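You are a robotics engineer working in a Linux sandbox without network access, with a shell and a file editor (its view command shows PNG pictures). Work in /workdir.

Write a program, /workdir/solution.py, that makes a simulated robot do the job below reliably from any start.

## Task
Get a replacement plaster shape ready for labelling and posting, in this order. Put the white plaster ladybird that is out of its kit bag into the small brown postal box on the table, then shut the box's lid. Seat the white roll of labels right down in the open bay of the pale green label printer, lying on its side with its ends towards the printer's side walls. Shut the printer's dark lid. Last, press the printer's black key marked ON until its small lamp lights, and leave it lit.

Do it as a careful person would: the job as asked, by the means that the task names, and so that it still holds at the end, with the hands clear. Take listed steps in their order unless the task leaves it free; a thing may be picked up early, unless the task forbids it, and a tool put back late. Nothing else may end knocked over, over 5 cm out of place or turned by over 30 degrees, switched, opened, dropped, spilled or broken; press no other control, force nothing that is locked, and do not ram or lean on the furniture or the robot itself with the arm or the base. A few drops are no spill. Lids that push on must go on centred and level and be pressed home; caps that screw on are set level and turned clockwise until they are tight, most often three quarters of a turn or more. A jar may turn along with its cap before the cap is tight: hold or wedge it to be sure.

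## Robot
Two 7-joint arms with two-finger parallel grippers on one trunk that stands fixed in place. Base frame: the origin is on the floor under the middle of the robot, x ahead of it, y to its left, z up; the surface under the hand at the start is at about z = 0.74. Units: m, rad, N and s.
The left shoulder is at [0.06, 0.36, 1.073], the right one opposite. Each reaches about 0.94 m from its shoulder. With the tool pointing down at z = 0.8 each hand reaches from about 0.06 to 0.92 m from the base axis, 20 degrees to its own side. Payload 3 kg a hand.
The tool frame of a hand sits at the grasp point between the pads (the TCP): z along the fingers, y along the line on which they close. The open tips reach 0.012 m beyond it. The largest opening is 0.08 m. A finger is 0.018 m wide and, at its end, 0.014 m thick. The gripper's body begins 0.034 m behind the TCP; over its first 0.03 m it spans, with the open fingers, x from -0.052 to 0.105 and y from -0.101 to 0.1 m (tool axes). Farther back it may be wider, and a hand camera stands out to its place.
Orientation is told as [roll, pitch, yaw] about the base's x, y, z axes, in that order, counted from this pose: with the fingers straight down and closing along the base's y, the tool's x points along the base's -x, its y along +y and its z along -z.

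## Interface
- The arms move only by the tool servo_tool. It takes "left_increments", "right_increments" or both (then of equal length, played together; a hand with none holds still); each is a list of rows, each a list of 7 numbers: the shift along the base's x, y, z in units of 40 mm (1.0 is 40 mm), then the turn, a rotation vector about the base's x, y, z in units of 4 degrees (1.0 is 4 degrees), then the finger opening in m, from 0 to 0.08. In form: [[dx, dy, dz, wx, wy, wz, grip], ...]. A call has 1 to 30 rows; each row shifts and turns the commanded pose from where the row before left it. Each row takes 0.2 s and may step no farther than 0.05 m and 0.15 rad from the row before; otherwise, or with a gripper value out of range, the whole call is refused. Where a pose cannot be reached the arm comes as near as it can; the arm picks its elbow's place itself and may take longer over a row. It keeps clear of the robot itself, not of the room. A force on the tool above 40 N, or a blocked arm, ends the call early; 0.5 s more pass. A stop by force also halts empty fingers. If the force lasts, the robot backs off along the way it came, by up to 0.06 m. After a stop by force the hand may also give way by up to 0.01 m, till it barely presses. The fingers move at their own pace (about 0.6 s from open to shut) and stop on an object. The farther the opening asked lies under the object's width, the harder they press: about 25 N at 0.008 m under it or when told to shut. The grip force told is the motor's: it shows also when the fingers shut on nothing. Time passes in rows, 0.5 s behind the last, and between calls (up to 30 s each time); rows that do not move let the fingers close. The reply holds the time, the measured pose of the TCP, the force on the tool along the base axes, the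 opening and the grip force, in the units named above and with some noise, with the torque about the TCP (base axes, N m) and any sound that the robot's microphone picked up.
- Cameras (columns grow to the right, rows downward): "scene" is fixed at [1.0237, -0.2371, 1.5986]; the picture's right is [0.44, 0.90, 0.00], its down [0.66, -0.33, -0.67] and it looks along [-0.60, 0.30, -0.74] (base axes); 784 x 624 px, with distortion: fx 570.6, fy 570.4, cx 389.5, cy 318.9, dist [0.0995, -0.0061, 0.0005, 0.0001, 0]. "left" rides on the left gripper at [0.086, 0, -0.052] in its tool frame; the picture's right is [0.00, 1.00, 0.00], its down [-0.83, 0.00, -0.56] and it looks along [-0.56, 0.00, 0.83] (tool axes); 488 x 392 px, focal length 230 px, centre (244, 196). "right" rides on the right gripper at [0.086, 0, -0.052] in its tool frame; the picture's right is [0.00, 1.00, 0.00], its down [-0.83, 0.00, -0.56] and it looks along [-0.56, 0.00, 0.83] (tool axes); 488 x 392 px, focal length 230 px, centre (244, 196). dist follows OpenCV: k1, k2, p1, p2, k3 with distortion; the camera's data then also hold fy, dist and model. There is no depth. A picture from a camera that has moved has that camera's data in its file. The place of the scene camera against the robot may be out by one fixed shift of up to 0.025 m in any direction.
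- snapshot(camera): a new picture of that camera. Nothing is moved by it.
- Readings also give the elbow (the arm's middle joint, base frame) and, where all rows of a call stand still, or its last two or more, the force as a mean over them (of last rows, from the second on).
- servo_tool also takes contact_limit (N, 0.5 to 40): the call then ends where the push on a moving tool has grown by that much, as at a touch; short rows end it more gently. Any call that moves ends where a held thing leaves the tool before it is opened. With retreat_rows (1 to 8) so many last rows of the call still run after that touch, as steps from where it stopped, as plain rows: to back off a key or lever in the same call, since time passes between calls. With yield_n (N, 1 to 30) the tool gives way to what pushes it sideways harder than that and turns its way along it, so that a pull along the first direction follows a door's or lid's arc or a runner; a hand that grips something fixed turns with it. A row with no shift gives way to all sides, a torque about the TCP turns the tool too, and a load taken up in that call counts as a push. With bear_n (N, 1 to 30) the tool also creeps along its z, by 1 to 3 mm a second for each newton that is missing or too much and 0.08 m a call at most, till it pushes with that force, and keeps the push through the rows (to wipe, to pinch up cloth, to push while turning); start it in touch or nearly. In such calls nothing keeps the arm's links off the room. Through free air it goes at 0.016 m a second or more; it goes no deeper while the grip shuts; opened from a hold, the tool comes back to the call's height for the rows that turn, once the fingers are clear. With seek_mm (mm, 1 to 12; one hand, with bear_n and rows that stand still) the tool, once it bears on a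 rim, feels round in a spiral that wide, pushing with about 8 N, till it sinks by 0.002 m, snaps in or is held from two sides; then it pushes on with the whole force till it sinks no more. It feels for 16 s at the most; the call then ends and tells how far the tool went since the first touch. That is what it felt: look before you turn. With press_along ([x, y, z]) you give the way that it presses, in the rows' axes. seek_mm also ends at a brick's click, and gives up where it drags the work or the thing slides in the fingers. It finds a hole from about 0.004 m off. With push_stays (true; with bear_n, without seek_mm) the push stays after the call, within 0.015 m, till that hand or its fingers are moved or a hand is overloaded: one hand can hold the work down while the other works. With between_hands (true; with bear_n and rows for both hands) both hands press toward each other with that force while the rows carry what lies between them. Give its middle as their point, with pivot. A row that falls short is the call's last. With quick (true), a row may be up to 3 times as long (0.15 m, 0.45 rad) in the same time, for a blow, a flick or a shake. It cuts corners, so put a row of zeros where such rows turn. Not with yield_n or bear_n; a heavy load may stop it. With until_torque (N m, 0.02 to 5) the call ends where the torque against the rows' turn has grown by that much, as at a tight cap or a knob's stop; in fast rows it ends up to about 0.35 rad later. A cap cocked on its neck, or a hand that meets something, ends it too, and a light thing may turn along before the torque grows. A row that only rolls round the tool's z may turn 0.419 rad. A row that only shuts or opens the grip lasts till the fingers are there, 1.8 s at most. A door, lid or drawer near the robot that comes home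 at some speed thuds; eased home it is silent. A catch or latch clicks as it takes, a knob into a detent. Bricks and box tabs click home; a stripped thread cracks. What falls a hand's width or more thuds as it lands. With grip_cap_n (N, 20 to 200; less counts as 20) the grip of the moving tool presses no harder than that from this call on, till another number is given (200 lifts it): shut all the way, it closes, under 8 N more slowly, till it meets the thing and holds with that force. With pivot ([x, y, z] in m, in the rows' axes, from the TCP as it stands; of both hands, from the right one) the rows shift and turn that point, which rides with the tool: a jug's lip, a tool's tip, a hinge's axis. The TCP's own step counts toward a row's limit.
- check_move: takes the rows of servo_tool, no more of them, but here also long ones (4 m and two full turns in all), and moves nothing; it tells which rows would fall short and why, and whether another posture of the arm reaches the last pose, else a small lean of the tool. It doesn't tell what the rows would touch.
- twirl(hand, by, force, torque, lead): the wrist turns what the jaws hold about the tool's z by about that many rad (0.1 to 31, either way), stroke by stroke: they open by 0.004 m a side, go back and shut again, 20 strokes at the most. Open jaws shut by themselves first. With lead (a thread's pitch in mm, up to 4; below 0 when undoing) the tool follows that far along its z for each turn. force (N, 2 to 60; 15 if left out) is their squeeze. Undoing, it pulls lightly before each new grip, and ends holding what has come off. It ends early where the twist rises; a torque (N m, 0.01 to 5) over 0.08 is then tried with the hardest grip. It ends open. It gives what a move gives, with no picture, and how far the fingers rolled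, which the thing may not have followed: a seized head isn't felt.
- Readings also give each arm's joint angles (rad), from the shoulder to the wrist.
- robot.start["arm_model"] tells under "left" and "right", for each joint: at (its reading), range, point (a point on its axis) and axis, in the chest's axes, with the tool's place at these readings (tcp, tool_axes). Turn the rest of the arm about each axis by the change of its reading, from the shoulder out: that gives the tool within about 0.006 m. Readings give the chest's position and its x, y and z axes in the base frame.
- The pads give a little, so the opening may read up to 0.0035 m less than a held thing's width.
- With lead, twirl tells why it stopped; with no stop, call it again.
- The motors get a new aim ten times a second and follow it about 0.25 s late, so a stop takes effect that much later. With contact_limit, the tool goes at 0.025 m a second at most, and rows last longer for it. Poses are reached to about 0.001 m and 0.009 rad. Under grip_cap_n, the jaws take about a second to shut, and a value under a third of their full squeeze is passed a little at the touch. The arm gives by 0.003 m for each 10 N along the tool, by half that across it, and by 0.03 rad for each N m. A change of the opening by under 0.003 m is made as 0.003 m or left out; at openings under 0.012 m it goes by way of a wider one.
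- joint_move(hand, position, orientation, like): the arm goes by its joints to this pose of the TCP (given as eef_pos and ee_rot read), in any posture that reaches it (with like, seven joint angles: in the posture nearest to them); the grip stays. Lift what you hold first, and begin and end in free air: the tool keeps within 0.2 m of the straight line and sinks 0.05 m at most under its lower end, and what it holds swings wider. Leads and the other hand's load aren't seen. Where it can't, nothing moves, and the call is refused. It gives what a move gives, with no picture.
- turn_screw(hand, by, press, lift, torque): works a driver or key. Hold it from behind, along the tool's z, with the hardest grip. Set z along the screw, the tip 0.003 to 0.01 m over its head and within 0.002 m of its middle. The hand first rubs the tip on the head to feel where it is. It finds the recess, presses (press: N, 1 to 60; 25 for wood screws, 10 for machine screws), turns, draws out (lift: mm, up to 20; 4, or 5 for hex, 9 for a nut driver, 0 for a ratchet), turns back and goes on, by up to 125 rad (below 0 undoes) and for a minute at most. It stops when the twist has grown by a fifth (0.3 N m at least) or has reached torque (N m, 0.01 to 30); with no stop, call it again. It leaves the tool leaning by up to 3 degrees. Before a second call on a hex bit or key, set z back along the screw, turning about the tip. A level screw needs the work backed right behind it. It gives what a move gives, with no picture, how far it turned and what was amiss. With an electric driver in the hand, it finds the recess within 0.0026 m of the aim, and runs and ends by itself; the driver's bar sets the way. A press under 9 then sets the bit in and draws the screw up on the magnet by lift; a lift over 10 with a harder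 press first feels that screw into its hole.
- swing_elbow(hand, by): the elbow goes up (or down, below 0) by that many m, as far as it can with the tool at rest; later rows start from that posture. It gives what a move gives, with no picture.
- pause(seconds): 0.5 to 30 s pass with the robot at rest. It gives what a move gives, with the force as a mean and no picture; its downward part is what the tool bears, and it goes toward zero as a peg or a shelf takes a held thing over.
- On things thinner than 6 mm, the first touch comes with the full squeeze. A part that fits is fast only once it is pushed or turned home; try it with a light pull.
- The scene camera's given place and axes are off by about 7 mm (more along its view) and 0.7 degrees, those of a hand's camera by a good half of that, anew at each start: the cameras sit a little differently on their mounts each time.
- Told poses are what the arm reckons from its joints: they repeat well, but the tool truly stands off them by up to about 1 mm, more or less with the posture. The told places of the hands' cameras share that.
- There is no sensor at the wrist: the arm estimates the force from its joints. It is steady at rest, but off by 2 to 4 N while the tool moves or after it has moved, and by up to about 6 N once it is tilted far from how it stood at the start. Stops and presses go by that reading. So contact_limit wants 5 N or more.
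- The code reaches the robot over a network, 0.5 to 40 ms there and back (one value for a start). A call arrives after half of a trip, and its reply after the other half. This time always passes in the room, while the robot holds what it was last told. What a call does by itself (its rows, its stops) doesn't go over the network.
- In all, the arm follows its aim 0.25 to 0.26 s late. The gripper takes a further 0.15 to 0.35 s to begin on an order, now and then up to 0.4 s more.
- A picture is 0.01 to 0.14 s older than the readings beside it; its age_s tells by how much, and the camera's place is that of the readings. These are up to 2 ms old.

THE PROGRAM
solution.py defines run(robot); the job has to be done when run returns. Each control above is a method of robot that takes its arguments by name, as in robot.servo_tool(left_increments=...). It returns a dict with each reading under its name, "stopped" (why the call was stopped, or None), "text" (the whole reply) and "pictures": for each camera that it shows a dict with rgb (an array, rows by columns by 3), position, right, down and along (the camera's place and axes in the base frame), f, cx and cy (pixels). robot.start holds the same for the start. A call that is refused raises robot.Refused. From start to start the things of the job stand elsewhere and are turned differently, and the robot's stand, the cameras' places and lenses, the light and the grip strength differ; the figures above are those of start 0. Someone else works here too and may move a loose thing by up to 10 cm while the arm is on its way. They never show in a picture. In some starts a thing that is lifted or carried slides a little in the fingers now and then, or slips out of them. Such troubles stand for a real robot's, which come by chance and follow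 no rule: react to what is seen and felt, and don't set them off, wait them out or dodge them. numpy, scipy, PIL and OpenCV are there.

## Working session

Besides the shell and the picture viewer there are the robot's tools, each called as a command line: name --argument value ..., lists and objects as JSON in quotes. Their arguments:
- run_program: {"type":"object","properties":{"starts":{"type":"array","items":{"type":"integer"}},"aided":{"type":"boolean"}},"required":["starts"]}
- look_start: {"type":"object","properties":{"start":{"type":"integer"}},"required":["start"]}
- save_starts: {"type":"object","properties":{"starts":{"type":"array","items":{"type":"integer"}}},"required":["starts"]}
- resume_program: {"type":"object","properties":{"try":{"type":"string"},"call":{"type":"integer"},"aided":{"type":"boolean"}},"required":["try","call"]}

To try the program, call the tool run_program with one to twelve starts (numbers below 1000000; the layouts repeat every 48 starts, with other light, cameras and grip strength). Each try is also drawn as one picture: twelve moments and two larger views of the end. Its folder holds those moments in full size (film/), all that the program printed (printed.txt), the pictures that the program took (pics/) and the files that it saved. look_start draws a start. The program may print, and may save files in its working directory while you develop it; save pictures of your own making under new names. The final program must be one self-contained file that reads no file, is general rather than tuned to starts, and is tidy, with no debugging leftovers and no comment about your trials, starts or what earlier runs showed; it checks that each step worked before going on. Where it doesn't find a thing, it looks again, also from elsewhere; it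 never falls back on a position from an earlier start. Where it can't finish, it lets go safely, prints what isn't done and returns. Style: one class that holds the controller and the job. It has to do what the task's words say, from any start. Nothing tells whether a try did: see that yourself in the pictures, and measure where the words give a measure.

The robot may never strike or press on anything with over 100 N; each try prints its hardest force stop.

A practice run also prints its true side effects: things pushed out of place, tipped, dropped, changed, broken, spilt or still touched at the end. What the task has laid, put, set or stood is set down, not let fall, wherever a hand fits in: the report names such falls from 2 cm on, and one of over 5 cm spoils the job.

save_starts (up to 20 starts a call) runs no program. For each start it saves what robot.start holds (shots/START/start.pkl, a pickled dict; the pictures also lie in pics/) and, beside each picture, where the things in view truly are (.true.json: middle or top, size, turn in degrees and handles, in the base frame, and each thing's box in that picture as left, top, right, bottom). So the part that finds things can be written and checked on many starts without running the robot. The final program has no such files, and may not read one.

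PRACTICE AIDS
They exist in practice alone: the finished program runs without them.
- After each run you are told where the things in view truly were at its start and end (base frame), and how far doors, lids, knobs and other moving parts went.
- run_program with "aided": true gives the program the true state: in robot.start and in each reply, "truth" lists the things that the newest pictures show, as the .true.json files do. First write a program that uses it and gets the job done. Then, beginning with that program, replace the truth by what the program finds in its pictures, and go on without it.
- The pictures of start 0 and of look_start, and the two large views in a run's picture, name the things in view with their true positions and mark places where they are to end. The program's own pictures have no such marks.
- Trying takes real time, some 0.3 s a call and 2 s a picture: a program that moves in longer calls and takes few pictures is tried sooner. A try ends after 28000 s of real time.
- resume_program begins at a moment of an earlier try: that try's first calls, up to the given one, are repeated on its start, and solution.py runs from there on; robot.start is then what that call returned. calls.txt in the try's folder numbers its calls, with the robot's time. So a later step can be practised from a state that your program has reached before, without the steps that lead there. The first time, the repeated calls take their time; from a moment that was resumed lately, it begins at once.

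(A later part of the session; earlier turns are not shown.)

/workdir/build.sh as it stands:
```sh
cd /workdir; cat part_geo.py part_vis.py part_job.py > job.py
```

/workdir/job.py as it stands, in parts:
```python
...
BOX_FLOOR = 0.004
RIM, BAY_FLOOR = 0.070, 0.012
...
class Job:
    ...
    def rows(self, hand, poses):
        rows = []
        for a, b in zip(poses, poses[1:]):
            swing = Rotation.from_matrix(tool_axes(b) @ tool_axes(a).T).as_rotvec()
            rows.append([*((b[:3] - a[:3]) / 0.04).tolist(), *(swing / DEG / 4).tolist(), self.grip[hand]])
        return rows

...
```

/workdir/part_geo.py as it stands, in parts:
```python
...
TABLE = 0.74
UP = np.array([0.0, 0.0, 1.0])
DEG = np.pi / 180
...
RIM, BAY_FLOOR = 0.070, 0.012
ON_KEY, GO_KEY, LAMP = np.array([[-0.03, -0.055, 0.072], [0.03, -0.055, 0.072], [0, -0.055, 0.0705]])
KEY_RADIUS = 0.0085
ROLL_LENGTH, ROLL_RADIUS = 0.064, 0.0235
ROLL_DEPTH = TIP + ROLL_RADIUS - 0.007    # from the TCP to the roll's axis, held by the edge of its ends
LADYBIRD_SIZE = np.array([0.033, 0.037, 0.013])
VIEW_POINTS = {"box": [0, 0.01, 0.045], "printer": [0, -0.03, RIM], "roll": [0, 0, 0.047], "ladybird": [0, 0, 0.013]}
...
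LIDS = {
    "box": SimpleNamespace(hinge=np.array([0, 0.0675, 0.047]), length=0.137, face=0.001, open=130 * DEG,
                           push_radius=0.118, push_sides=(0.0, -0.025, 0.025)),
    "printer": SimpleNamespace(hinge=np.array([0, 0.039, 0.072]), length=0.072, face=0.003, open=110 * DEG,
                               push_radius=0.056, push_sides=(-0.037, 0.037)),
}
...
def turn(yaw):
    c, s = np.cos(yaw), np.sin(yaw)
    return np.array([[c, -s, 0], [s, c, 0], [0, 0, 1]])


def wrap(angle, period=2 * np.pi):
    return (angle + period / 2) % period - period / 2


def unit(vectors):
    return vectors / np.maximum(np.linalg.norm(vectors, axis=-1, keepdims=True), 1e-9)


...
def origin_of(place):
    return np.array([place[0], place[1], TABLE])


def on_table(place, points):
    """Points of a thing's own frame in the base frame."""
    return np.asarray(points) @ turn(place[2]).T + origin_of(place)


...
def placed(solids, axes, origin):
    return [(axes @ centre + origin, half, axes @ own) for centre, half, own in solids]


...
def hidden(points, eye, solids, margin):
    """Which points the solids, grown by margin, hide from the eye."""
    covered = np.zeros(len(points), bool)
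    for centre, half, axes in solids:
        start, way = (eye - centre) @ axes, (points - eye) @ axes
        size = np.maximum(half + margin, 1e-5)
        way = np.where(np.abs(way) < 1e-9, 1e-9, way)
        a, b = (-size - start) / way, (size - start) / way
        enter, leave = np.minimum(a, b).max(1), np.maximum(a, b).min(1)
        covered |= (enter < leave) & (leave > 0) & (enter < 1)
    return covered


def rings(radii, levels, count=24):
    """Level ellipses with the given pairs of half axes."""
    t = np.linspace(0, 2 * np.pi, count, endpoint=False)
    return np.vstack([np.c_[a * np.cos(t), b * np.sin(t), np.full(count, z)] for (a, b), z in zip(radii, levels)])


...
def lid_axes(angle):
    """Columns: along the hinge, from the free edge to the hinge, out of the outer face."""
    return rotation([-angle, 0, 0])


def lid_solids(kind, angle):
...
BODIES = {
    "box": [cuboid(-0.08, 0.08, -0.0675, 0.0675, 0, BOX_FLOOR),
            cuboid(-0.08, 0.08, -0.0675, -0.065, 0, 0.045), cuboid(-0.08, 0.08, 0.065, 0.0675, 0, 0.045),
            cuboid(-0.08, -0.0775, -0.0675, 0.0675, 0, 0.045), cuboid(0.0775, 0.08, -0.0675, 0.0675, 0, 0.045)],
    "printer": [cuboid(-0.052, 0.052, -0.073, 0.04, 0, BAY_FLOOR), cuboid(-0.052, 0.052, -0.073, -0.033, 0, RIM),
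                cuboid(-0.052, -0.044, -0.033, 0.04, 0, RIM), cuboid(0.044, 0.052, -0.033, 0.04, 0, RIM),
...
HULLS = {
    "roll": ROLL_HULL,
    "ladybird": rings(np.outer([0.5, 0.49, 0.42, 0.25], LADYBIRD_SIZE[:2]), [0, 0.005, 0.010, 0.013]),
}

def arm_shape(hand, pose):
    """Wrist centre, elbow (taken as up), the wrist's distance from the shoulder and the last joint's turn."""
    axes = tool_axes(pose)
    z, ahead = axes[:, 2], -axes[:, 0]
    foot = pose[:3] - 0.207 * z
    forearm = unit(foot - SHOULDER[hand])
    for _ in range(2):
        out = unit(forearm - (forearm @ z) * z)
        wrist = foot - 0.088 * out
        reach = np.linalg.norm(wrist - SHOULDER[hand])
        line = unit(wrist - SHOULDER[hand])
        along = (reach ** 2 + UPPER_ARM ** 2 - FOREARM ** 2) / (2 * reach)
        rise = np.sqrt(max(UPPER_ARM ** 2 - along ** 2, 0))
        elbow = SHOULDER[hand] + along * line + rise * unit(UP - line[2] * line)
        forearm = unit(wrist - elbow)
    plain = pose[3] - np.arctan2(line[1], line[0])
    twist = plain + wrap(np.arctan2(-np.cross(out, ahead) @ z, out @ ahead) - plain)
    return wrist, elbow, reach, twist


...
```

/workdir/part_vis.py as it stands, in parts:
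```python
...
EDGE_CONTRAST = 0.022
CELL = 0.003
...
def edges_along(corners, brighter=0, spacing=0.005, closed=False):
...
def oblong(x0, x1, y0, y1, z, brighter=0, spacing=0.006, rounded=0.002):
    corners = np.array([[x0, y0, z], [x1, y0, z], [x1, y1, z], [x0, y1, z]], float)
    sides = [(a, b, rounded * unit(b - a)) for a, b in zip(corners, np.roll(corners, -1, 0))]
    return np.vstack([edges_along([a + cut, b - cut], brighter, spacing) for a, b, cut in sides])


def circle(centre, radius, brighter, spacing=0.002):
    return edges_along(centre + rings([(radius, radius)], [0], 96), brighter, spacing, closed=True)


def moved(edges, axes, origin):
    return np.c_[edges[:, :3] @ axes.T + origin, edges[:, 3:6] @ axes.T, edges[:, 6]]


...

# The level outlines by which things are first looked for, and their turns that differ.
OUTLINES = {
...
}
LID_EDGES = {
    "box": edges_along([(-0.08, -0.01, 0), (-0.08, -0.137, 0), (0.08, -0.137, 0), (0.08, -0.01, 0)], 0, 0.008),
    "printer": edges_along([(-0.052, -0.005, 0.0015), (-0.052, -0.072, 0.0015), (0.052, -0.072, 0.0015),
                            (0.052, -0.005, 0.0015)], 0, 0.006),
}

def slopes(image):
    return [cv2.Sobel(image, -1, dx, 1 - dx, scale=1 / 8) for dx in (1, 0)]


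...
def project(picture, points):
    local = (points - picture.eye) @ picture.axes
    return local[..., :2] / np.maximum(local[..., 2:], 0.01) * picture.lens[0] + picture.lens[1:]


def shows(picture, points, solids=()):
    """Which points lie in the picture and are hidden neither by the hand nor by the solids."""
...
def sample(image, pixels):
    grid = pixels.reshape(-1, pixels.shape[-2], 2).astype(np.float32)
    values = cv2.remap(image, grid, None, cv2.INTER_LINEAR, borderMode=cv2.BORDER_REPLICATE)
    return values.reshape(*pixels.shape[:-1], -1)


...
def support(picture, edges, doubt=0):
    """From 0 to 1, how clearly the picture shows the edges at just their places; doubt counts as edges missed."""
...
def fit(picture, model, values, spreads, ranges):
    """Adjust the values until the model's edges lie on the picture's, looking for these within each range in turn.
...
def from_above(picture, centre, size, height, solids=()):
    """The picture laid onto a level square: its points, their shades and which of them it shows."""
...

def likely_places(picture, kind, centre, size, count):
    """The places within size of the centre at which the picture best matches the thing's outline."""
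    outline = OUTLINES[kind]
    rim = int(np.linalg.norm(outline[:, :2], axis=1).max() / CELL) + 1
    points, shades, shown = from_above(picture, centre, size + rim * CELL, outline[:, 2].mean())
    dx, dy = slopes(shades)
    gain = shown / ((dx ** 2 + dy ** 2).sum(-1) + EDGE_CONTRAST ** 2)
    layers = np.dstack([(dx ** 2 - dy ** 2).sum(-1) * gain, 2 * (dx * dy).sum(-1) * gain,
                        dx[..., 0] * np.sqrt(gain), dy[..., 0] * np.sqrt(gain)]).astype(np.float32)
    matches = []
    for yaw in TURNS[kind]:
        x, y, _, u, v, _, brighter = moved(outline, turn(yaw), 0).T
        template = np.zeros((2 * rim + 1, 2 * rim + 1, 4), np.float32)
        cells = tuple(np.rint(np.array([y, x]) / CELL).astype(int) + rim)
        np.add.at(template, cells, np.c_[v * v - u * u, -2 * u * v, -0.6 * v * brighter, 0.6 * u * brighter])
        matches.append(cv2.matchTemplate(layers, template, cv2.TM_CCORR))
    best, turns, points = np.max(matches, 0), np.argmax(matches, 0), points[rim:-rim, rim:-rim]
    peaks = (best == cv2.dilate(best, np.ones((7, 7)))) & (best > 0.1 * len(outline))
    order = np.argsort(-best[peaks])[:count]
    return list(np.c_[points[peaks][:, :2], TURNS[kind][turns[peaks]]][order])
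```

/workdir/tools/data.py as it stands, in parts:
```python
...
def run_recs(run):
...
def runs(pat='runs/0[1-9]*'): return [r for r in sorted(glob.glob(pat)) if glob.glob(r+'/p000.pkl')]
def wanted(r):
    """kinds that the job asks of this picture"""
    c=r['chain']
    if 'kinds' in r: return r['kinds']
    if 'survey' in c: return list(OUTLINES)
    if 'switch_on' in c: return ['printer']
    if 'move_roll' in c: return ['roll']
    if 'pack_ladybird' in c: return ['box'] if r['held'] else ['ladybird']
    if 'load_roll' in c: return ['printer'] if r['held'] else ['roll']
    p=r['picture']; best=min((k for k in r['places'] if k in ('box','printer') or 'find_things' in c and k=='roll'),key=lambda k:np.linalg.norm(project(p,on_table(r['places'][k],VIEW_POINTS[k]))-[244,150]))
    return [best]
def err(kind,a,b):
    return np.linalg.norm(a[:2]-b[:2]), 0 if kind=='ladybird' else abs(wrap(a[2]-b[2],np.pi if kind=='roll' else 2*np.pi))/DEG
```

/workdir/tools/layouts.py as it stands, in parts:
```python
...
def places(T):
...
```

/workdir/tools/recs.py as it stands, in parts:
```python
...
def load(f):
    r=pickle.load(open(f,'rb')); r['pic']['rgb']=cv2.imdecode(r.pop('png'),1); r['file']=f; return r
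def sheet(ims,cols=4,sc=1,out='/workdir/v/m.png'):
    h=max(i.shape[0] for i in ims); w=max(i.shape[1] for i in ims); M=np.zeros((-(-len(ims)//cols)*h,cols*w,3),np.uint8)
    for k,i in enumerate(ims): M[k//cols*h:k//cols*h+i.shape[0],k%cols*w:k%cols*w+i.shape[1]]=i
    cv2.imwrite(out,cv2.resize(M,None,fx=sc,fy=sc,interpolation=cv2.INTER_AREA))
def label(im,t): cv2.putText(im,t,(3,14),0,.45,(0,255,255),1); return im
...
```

```bash
cd /workdir && python3 - <<'E'
s=open('part_vis.py').read()
a=s.index('# The level outlines by which'); b=s.index('LID_EDGES = {')
s=s[:a]+'''RIM_EDGES = {
    "box": oblong(-0.08, 0.08, -0.0675, 0.0675, 0.045),
    "printer": np.vstack([circle(ON_KEY, KEY_RADIUS, -1), circle(GO_KEY, KEY_RADIUS, -1),
                          oblong(-0.044, 0.044, -0.033, 0.033, RIM, -1),
                          oblong(-0.051, 0.051, -0.072, 0.039, RIM - 0.001, 0, 0.008, 0.007)]),
}
BODY_EDGES = {
    "box": np.vstack([RIM_EDGES["box"], oblong(-0.08, 0.08, -0.0675, 0.0675, 0, 0, 0.012)]
                     + [edges_along([(x, y, 0.004), (x, y, 0.041)], 0, 0.009)
                        for x in (-0.08, 0.08) for y in (-0.0675, 0.0675)]),
    "printer": RIM_EDGES["printer"],
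}
'''+s[b:]
s=s.replace('''

def slopes(image):''','''# At first a thing is looked for by its outline in a level plane, in each turn in which that differs.
PLANES = {"box": 0.045, "printer": RIM, "roll": ROLL_RADIUS, "ladybird": 0.005}
TURNS = {"box": np.arange(0, 180, 5) * DEG, "printer": np.arange(0, 360, 6) * DEG,
         "roll": np.arange(0, 180, 10) * DEG, "ladybird": np.zeros(1)}
TILE = 0.12


def slopes(image):''')
a=s.index('def likely_places')
s=s[:a]+'''def silhouette(picture, kind, place, floor=0.0):
    """The outline that the roll or the ladybird has for this camera, in the thing's own frame."""
    hull = HULLS[kind] + floor * UP
    pixels = project(picture, on_table(place, hull)).astype(np.float32)
    return edges_along(hull[cv2.convexHull(pixels, clockwise=True, returnPoints=False)[:, 0]], 1, 0.0025, closed=True)


def outline_in_plane(picture, kind, place):
    """A thing's outline as the camera sees it against its plane: places about its middle, directions, signs."""
    edges = RIM_EDGES[kind] if kind in RIM_EDGES else silhouette(picture, kind, place)
    rays = [on_table(place, edges[:, :3] + step * edges[:, 3:6]) - picture.eye for step in (0, 1e-4)]
    a, b = (ray[:, :2] * (TABLE + PLANES[kind] - picture.eye[2]) / ray[:, 2:] for ray in rays)
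    return np.c_[a + picture.eye[:2] - place[:2], unit(b - a), edges[:, 6]]


def likely_places(picture, kind, centre):
    """The places on a tile of the table at which the picture matches the thing's outline: rows of match, x, y, yaw."""
    outlines = [outline_in_plane(picture, kind, [*centre, yaw]) for yaw in TURNS[kind]]
    rim = int(min(max(np.abs(outline[:, :2]).max() for outline in outlines), 0.12) / CELL) + 1
    points, shades, shown = from_above(picture, centre, TILE + rim * CELL, PLANES[kind])
    if shown[rim:-rim, rim:-rim].mean() < 0.05:
        return np.zeros((0, 4))
    dx, dy = slopes(shades)
    gain = shown / ((dx ** 2 + dy ** 2).sum(-1) + EDGE_CONTRAST ** 2)
    layers = np.dstack([(dx ** 2 - dy ** 2).sum(-1) * gain, 2 * (dx * dy).sum(-1) * gain,
                        dx[..., 0] * np.sqrt(gain), dy[..., 0] * np.sqrt(gain)]).astype(np.float32)
    matches = []
    for x, y, u, v, brighter in (outline.T for outline in outlines):
        template = np.zeros((2 * rim + 1, 2 * rim + 1, 4), np.float32)
        cells = tuple(np.rint(np.array([y, x]) / CELL).clip(-rim, rim).astype(int) + rim)
        np.add.at(template, cells, np.c_[v * v - u * u, -2 * u * v, -0.6 * v * brighter, 0.6 * u * brighter] / len(x))
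        matches.append(cv2.matchTemplate(layers, template, cv2.TM_CCORR))
    best, turns = np.max(matches, 0), TURNS[kind][np.argmax(matches, 0)]
    peaks = (best == cv2.dilate(best, np.ones((7, 7)))) & (best > 0.1)
    return np.dstack([best, points[rim:-rim, rim:-rim, :2], turns])[peaks]


def edges_in_view(picture, kind, place, lid, floor, solids):
    """The thing's edges that the picture should show, in the thing's own frame."""
    if kind in HULLS:
        edges = silhouette(picture, kind, place, floor)
    else:
        edges = np.vstack([BODY_EDGES[kind], moved(LID_EDGES[kind], lid_axes(lid), LIDS[kind].hinge)])
        solids = solids + solids_of(kind, place, lid)
    return edges[shows(picture, on_table(place, edges[:, :3]), solids)]


def fitted(picture, kind, place, lid, floor, solids, ranges):
    def model(guess):
        edges = edges_in_view(picture, kind, guess, lid, floor, solids)
        return lambda values: moved(edges, turn(values[2]), origin_of(values))

    place = fit(picture, model, place, [0.01, 0.01, 1e-3 if kind == "ladybird" else 0.15], ranges)
    return place, model(place)(place)
'''
open('part_vis.py','w').write(s)
g=open('part_geo.py').read()
g=g.replace('''

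def arm_shape(''','''

def solids_of(kind, place, lid=None):
    """Where the parts of the box or the printer are; without the lid if no angle is given for it."""
    parts = BODIES[kind] + ([] if lid is None else lid_solids(kind, lid))
    return placed(parts, turn(place[2]), origin_of(place))


def arm_shape(''')
g=g.replace("rings(np.outer([0.5, 0.49, 0.42, 0.25], LADYBIRD_SIZE[:2]), [0, 0.005, 0.010, 0.013])","rings(np.outer([1, 0.98, 0.84, 0.5], [LADYBIRD_RADIUS] * 2), [0, 0.005, 0.010, 0.013])")
g=g.replace("LADYBIRD_SIZE = np.array([0.033, 0.037, 0.013])","LADYBIRD_RADIUS = 0.0175")
g=g.replace("covered = np.zeros(len(points), bool)","covered = np.zeros(len(points), bool)")
open('part_geo.py','w').write(g)
E
grep -n LADYBIRD_SIZE part_*.py; sh build.sh; sed -i 's/list(OUTLINES)/list(PLANES)/' tools/data.py
cat > tools/proptest.py <<'E'
from data import *; import time
out={}; t0=time.time(); n=0
TILES=[(x,y) for x in (.39,.62,.85) for y in (-.46,-.23,0,.23,.46)]
for run in runs():
    for r in run_recs(run):
        if 'survey' not in r['chain']: continue
        p=r['picture']
        for k,t in r['true'].items():
            if k not in sys.argv[1:]: continue
            vis=shows(p,on_table(t,HULLS[k] if k in HULLS else RIM_EDGES[k][:,:3])).mean()
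            if vis<.8: continue
            L=np.vstack([likely_places(p,k,c) for c in TILES]); L=L[np.argsort(-L[:,0])]; n+=1
            rank=[i for i,q in enumerate(L[:,1:]) if np.linalg.norm(q[:2]-t[:2])<.012 and (k=='ladybird' or abs(wrap(q[2]-t[2],2*np.pi if k=='printer' else np.pi))<.3)]
            out.setdefault(k,[]).append((rank[0] if rank else 99,r['name'],round(float(L[rank[0],0]),2) if rank else 0))
print((time.time()-t0)/n)
for k,v in out.items(): print(k,len(v),np.sort([x[2] for x in v])[:12],[x for x in v if x[0]>0])
E
python3 tools/proptest.py roll ladybird box printer
```

```text
1.4029920422439035
roll 36 [0.   0.38 0.59 0.62 0.63 0.66 0.69 0.72 0.73 0.83 0.83 0.84] [(14, '010_1/000', 0.62), (2, '010_1/001', 0.96), (4, '010_1/002', 0.73), (1, '010_1/003', 1.11), (102, '010_10/000', 0.38), (3, '010_10/001', 0.98), (99, '010_10/002', 0), (12, '010_10/003', 0.63), (5, '010_2/000', 0.72), (1, '010_23/001', 0.97), (16, '010_26/000', 0.66), (1, '010_35/001', 1.06), (1, '010_35/003', 1.06), (2, '010_4/002', 1.02), (4, '010_41/000', 0.83), (1, '010_41/001', 1.0), (1, '010_41/002', 0.84), (3, '010_7/000', 0.83), (41, '010_7/002', 0.59), (9, '010_8/002', 0.69)]
box 29 [0.7  0.75 0.76 0.78 0.78 0.8  0.82 0.83 0.83 0.86 0.86 0.87] []
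printer 37 [1.12 1.13 1.13 1.14 1.14 1.15 1.16 1.16 1.17 1.21 1.24 1.25] []
ladybird 39 [0.   0.   0.   0.76 0.84 0.86 0.88 0.91 1.   1.03 1.09 1.25] [(1, '010_13/001', 0.86), (99, '010_23/000', 0), (2, '010_23/002', 0.84), (1, '010_35/002', 0.88), (1, '010_5/000', 0.76), (1, '010_7/002', 0.91), (99, '010_8/000', 0), (99, '010_8/002', 0)]
```

```bash
cd /workdir && cat > tools/falsetest.py <<'E'
from data import *; import time
k=sys.argv[1]; rows=[]
TILES=[(x,y) for x in (.39,.62,.85) for y in (-.46,-.23,0,.23,.46)]
def thumb(r,place,edges,t,n=44):
    p=r['picture']; c=project(p,on_table(place,[0,0,.02])); d=np.linalg.norm(p.eye-origin_of(place)); h=(.06 if k in HULLS else .16)*230/d; sc=150/(2*h)
    M=np.array([[sc,0,75-sc*c[0]],[0,sc,75-sc*c[1]]]); im=cv2.warpAffine(np.ascontiguousarray(r['pic']['rgb'][...,::-1]),M,(150,150),flags=cv2.INTER_CUBIC)
    for q in project(p,edges[::2,:3]): cv2.circle(im,tuple((M@[*q,1]).round().astype(int)),1,(0,0,255),-1)
    return label(im,t)
for run in runs():
    for r in run_recs(run):
        if 'survey' not in r['chain']: continue
        p=r['picture']; t=r['true'].get(k)
        L=np.vstack([likely_places(p,k,c) for c in TILES]); L=L[np.argsort(-L[:,0])][:20]
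        for m,*q in L:
            q,e=fitted(p,k,q,0,0,[],(.006,.004,.002)); sc=support(p,e,6)
            good=t is not None and err(k,q,t)[0]<.008 and err(k,q,t)[1]<15
            rows.append((good,sc,thumb(r,q,e,'%.2f %.2f %s'%(sc,m,r['name'][4:]))))
T=sorted([x for x in rows if x[0]],key=lambda x:x[1]); F=sorted([x for x in rows if not x[0]],key=lambda x:-x[1])
sheet([x[2] for x in T[:22]]+[x[2] for x in F[:132:3]],11)
E
python3 tools/falsetest.py roll
```

```text
(no output)
```

View /workdir/v/m.png

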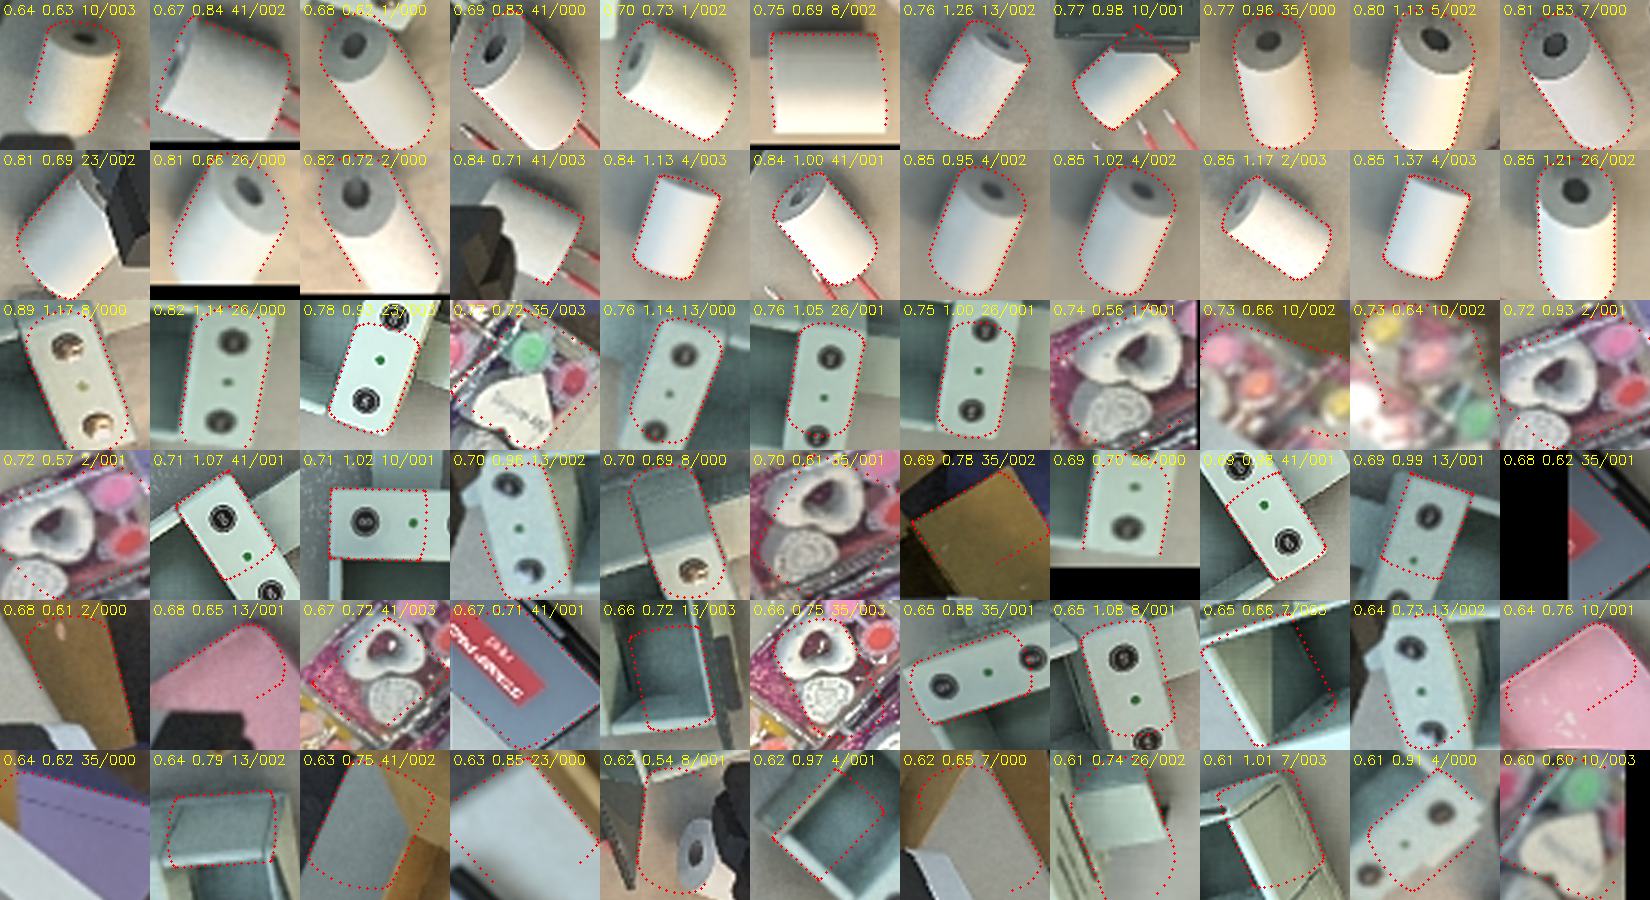

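```bash
cd /workdir && cat >> part_vis.py <<'E'


def looks(picture, points, solids):
    """The middle shades at the points in view, and the share of them that lie on sharp edges."""
    shown = shows(picture, points, solids)
    if shown.sum() < 5:
        return np.full(4, np.nan)
    pixels = project(picture, points[shown])
    steep = np.sqrt(sum((sample(slope, pixels) ** 2).sum(-1) for slope in picture.slopes))
    return np.r_[np.median(sample(picture.shades, pixels), 0), np.mean(steep > 2.5 * EDGE_CONTRAST)]
E
sh build.sh; cat >> tools/data.py <<'E'
def known_solids(r,k):
    P={**places(r['known'])}; return [s for n in BODIES if n!=k and n in P for s in solids_of(n,P[n],r['tlid'].get(n,LIDS[n].open))]
def floor_of(r,k,q):
    P=places(r['known'])
    if k=='roll' and 'printer' in P and np.linalg.norm(P['printer'][:2]-q[:2])<.025: return BAY_FLOOR
    if k=='ladybird' and 'box' in P and np.linalg.norm(P['box'][:2]-q[:2])<.06: return BOX_FLOOR
    return 0
def thumb(r,k,place,edges,t):
    p=r['picture']; c=project(p,on_table(place,[0,0,.02])); d=np.linalg.norm(p.eye-origin_of(place)); h=(.06 if k in HULLS else .2 if k=='box' else .12)*230/d; n=150 if k in HULLS else 240; sc=n/(2*h)
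    M=np.array([[sc,0,n/2-sc*c[0]],[0,sc,n/2-sc*c[1]]]); im=cv2.warpAffine(np.ascontiguousarray(r['pic']['rgb'][...,::-1]),M,(n,n),flags=cv2.INTER_CUBIC)
    for q in project(p,edges[::2 if k in HULLS else 1,:3]): cv2.circle(im,tuple((M@[*q,1]).round().astype(int)),1,(0,0,255),-1)
    for i,l in enumerate(t.split('|')): cv2.putText(im,l,(2,11+12*i),0,.38,(0,0,0),3); cv2.putText(im,l,(2,11+12*i),0,.38,(0,255,255),1)
    return im
TILES=[(x,y) for x in (.39,.62,.85) for y in (-.46,-.23,0,.23,.46)]
E
cat > tools/feat.py <<'E'
from data import *; import time
k=sys.argv[1]; rows=[]
for run in runs():
    for r in run_recs(run):
        if k not in wanted(r): continue
        p=r['picture']; t=r['true'].get(k); so=known_solids(r,k)
        L=np.vstack([likely_places(p,k,c) for c in (TILES if 'survey' in r['chain'] else [r['places'][k][:2]])]); L=L[np.argsort(-L[:,0])][:20]
        for m,*q in L:
            fl=floor_of(r,k,q); q,e=fitted(p,k,q,0,fl,so,(.006,.004,.002)); sc=support(p,e,6)
            sil=on_table(q,silhouette(p,k,q,fl)[:,:3]); mid=sil.mean(0)
            if sc<.4 or len(e)<.4*len(sil): continue
            ins=looks(p,np.vstack([mid+(sil-mid)*f for f in(.25,.5,.75)]),so); out=looks(p,np.vstack([sil+unit((sil-mid)*[1,1,0])*d for d in(.008,.014,.02)]),so)
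            good=t is not None and err(k,q,t)[0]<.006 and err(k,q,t)[1]<15
            if not good and t is not None and err(k,q,t)[0]<.03: continue
            f=np.r_[sc,len(e)/len(sil),ins,ins[:3]-out[:3],out[3]]
            rows.append((good,f,thumb(r,k,q,e,'%s %.2f %.2f|%.2f %.2f %.2f %.2f|%.2f %.2f %.2f %.2f'%(r['name'][4:],*f))))
pickle.dump(rows,open(f'v/feat_{k}.pkl','wb'))
print('supp vis | inside b r g busy | diff b r g | outbusy')
for g in (1,0):
    F=np.array([x[1] for x in rows if x[0]==g]); print(g,len(F)); print(np.nanpercentile(F,[0,2,10,50,90,98,100],0))
E
python3 tools/feat.py roll > v/a.txt & python3 tools/feat.py ladybird; wait; cat v/a.txt
```

```text
supp vis | inside b r g busy | diff b r g | outbusy
1 83
[[ 0.452  0.94   4.555 -0.082  0.003  0.007 -0.039 -0.389 -0.106  0.   ]
 [ 0.523  1.     4.917 -0.04   0.003  0.028  0.065 -0.377 -0.104  0.   ]
 [ 0.57   1.     5.15  -0.021  0.009  0.043  0.214 -0.366 -0.102  0.   ]
 [ 0.865  1.     5.364  0.     0.019  0.163  0.312 -0.028 -0.028  0.   ]
 [ 0.882  1.     5.488  0.092  0.03   0.31   0.648  0.007 -0.024  0.035]
 [ 0.882  1.     5.513  0.16   0.034  0.43   0.697  0.019 -0.019  0.086]
 [ 0.886  1.     5.524  0.189  0.036  0.467  0.738  0.037 -0.016  0.113]]
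0 525
[[ 0.4    0.4    3.787 -0.288 -0.386  0.    -0.896 -0.391 -0.38   0.   ]
 [ 0.405  0.5    3.909 -0.115 -0.248  0.    -0.137 -0.137 -0.265  0.085]
 [ 0.42   0.694  4.148 -0.06  -0.089  0.     0.051 -0.071 -0.071  0.132]
 [ 0.5    1.     5.067  0.062  0.027  0.093  0.254 -0.003  0.009  0.365]
 [ 0.694  1.     5.435  0.402  0.13   0.733  0.518  0.32   0.136  0.779]
 [ 0.771  1.     5.57   0.479  0.194  0.887  0.828  0.491  0.273  0.872]
 [ 0.838  1.     5.583  0.505  0.234  0.973  1.123  0.72   0.345  0.944]]
supp vis | inside b r g busy | diff b r g | outbusy
1 104
[[ 0.475  0.509  4.612 -0.075  0.007  0.    -0.247 -0.186 -0.1    0.   ]
 [ 0.641  0.591  4.888 -0.063  0.011  0.    -0.168 -0.17  -0.087  0.   ]
 [ 0.737  0.735  5.156 -0.04   0.018  0.     0.154 -0.121 -0.03   0.   ]
 [ 0.887  1.     5.398  0.025  0.028  0.045  0.339 -0.063 -0.016  0.035]
 [ 0.938  1.     5.523  0.072  0.044  0.226  0.464  0.015 -0.005  0.269]
 [ 0.94   1.     5.56   0.126  0.051  0.266  0.992  0.081  0.004  0.603]
 [ 0.943  1.     5.582  0.184  0.051  0.278  1.184  0.111  0.017  0.67 ]]
0 583
[[ 0.4    0.4    3.471 -0.298 -0.202  0.    -1.569 -0.441 -0.225  0.012]
 [ 0.404  0.409  4.362 -0.203 -0.189  0.    -0.261 -0.28  -0.177  0.027]
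 [ 0.42   0.482  4.539 -0.143 -0.152  0.    -0.034 -0.099 -0.058  0.104]
 [ 0.506  1.     5.034  0.04   0.036  0.108  0.206  0.003  0.012  0.253]
 [ 0.692  1.     5.247  0.361  0.124  0.653  0.481  0.263  0.093  0.623]
 [ 0.846  1.     5.351  0.414  0.158  0.83   0.665  0.312  0.112  0.822]
 [ 0.904  1.     5.529  0.451  0.206  1.     1.089  0.573  0.301  0.908]]
```

```bash
cd /workdir && cat > tools/feat2.py <<'E'
from data import *
def ramp(x,bad,good): return float(np.clip((x-bad)/(good-bad),0,1))
ims=[]
for k in('roll','ladybird'):
    rows=pickle.load(open(f'v/feat_{k}.pkl','rb')); out=[]
    for good,f,im in rows:
        sc,vis,b,r,g,busy,db,dr,dg,ob=np.nan_to_num(f)
        s=sc*ramp(abs(r-.04),.32,.16)*ramp(abs(g-.025),.1,.04)
        s*=ramp(busy,.6,.28)*ramp(db,-.8,.1) if k=='roll' else ramp(ob,.4,.08)*ramp(db,-.3,.05)
        out.append((good,s,im))
        cv2.putText(im,'%.2f'%s,(2,145),0,.6,(0,255,0) if good else (0,0,255),2)
    T=sorted([x for x in out if x[0]],key=lambda x:x[1]); F=sorted([x for x in out if not x[0]],key=lambda x:-x[1])
    ims+=[x[2] for x in T[:11]]+[x[2] for x in F[:22]]
sheet(ims,11)
E
python3 tools/feat2.py
```

```text
(no output)
```

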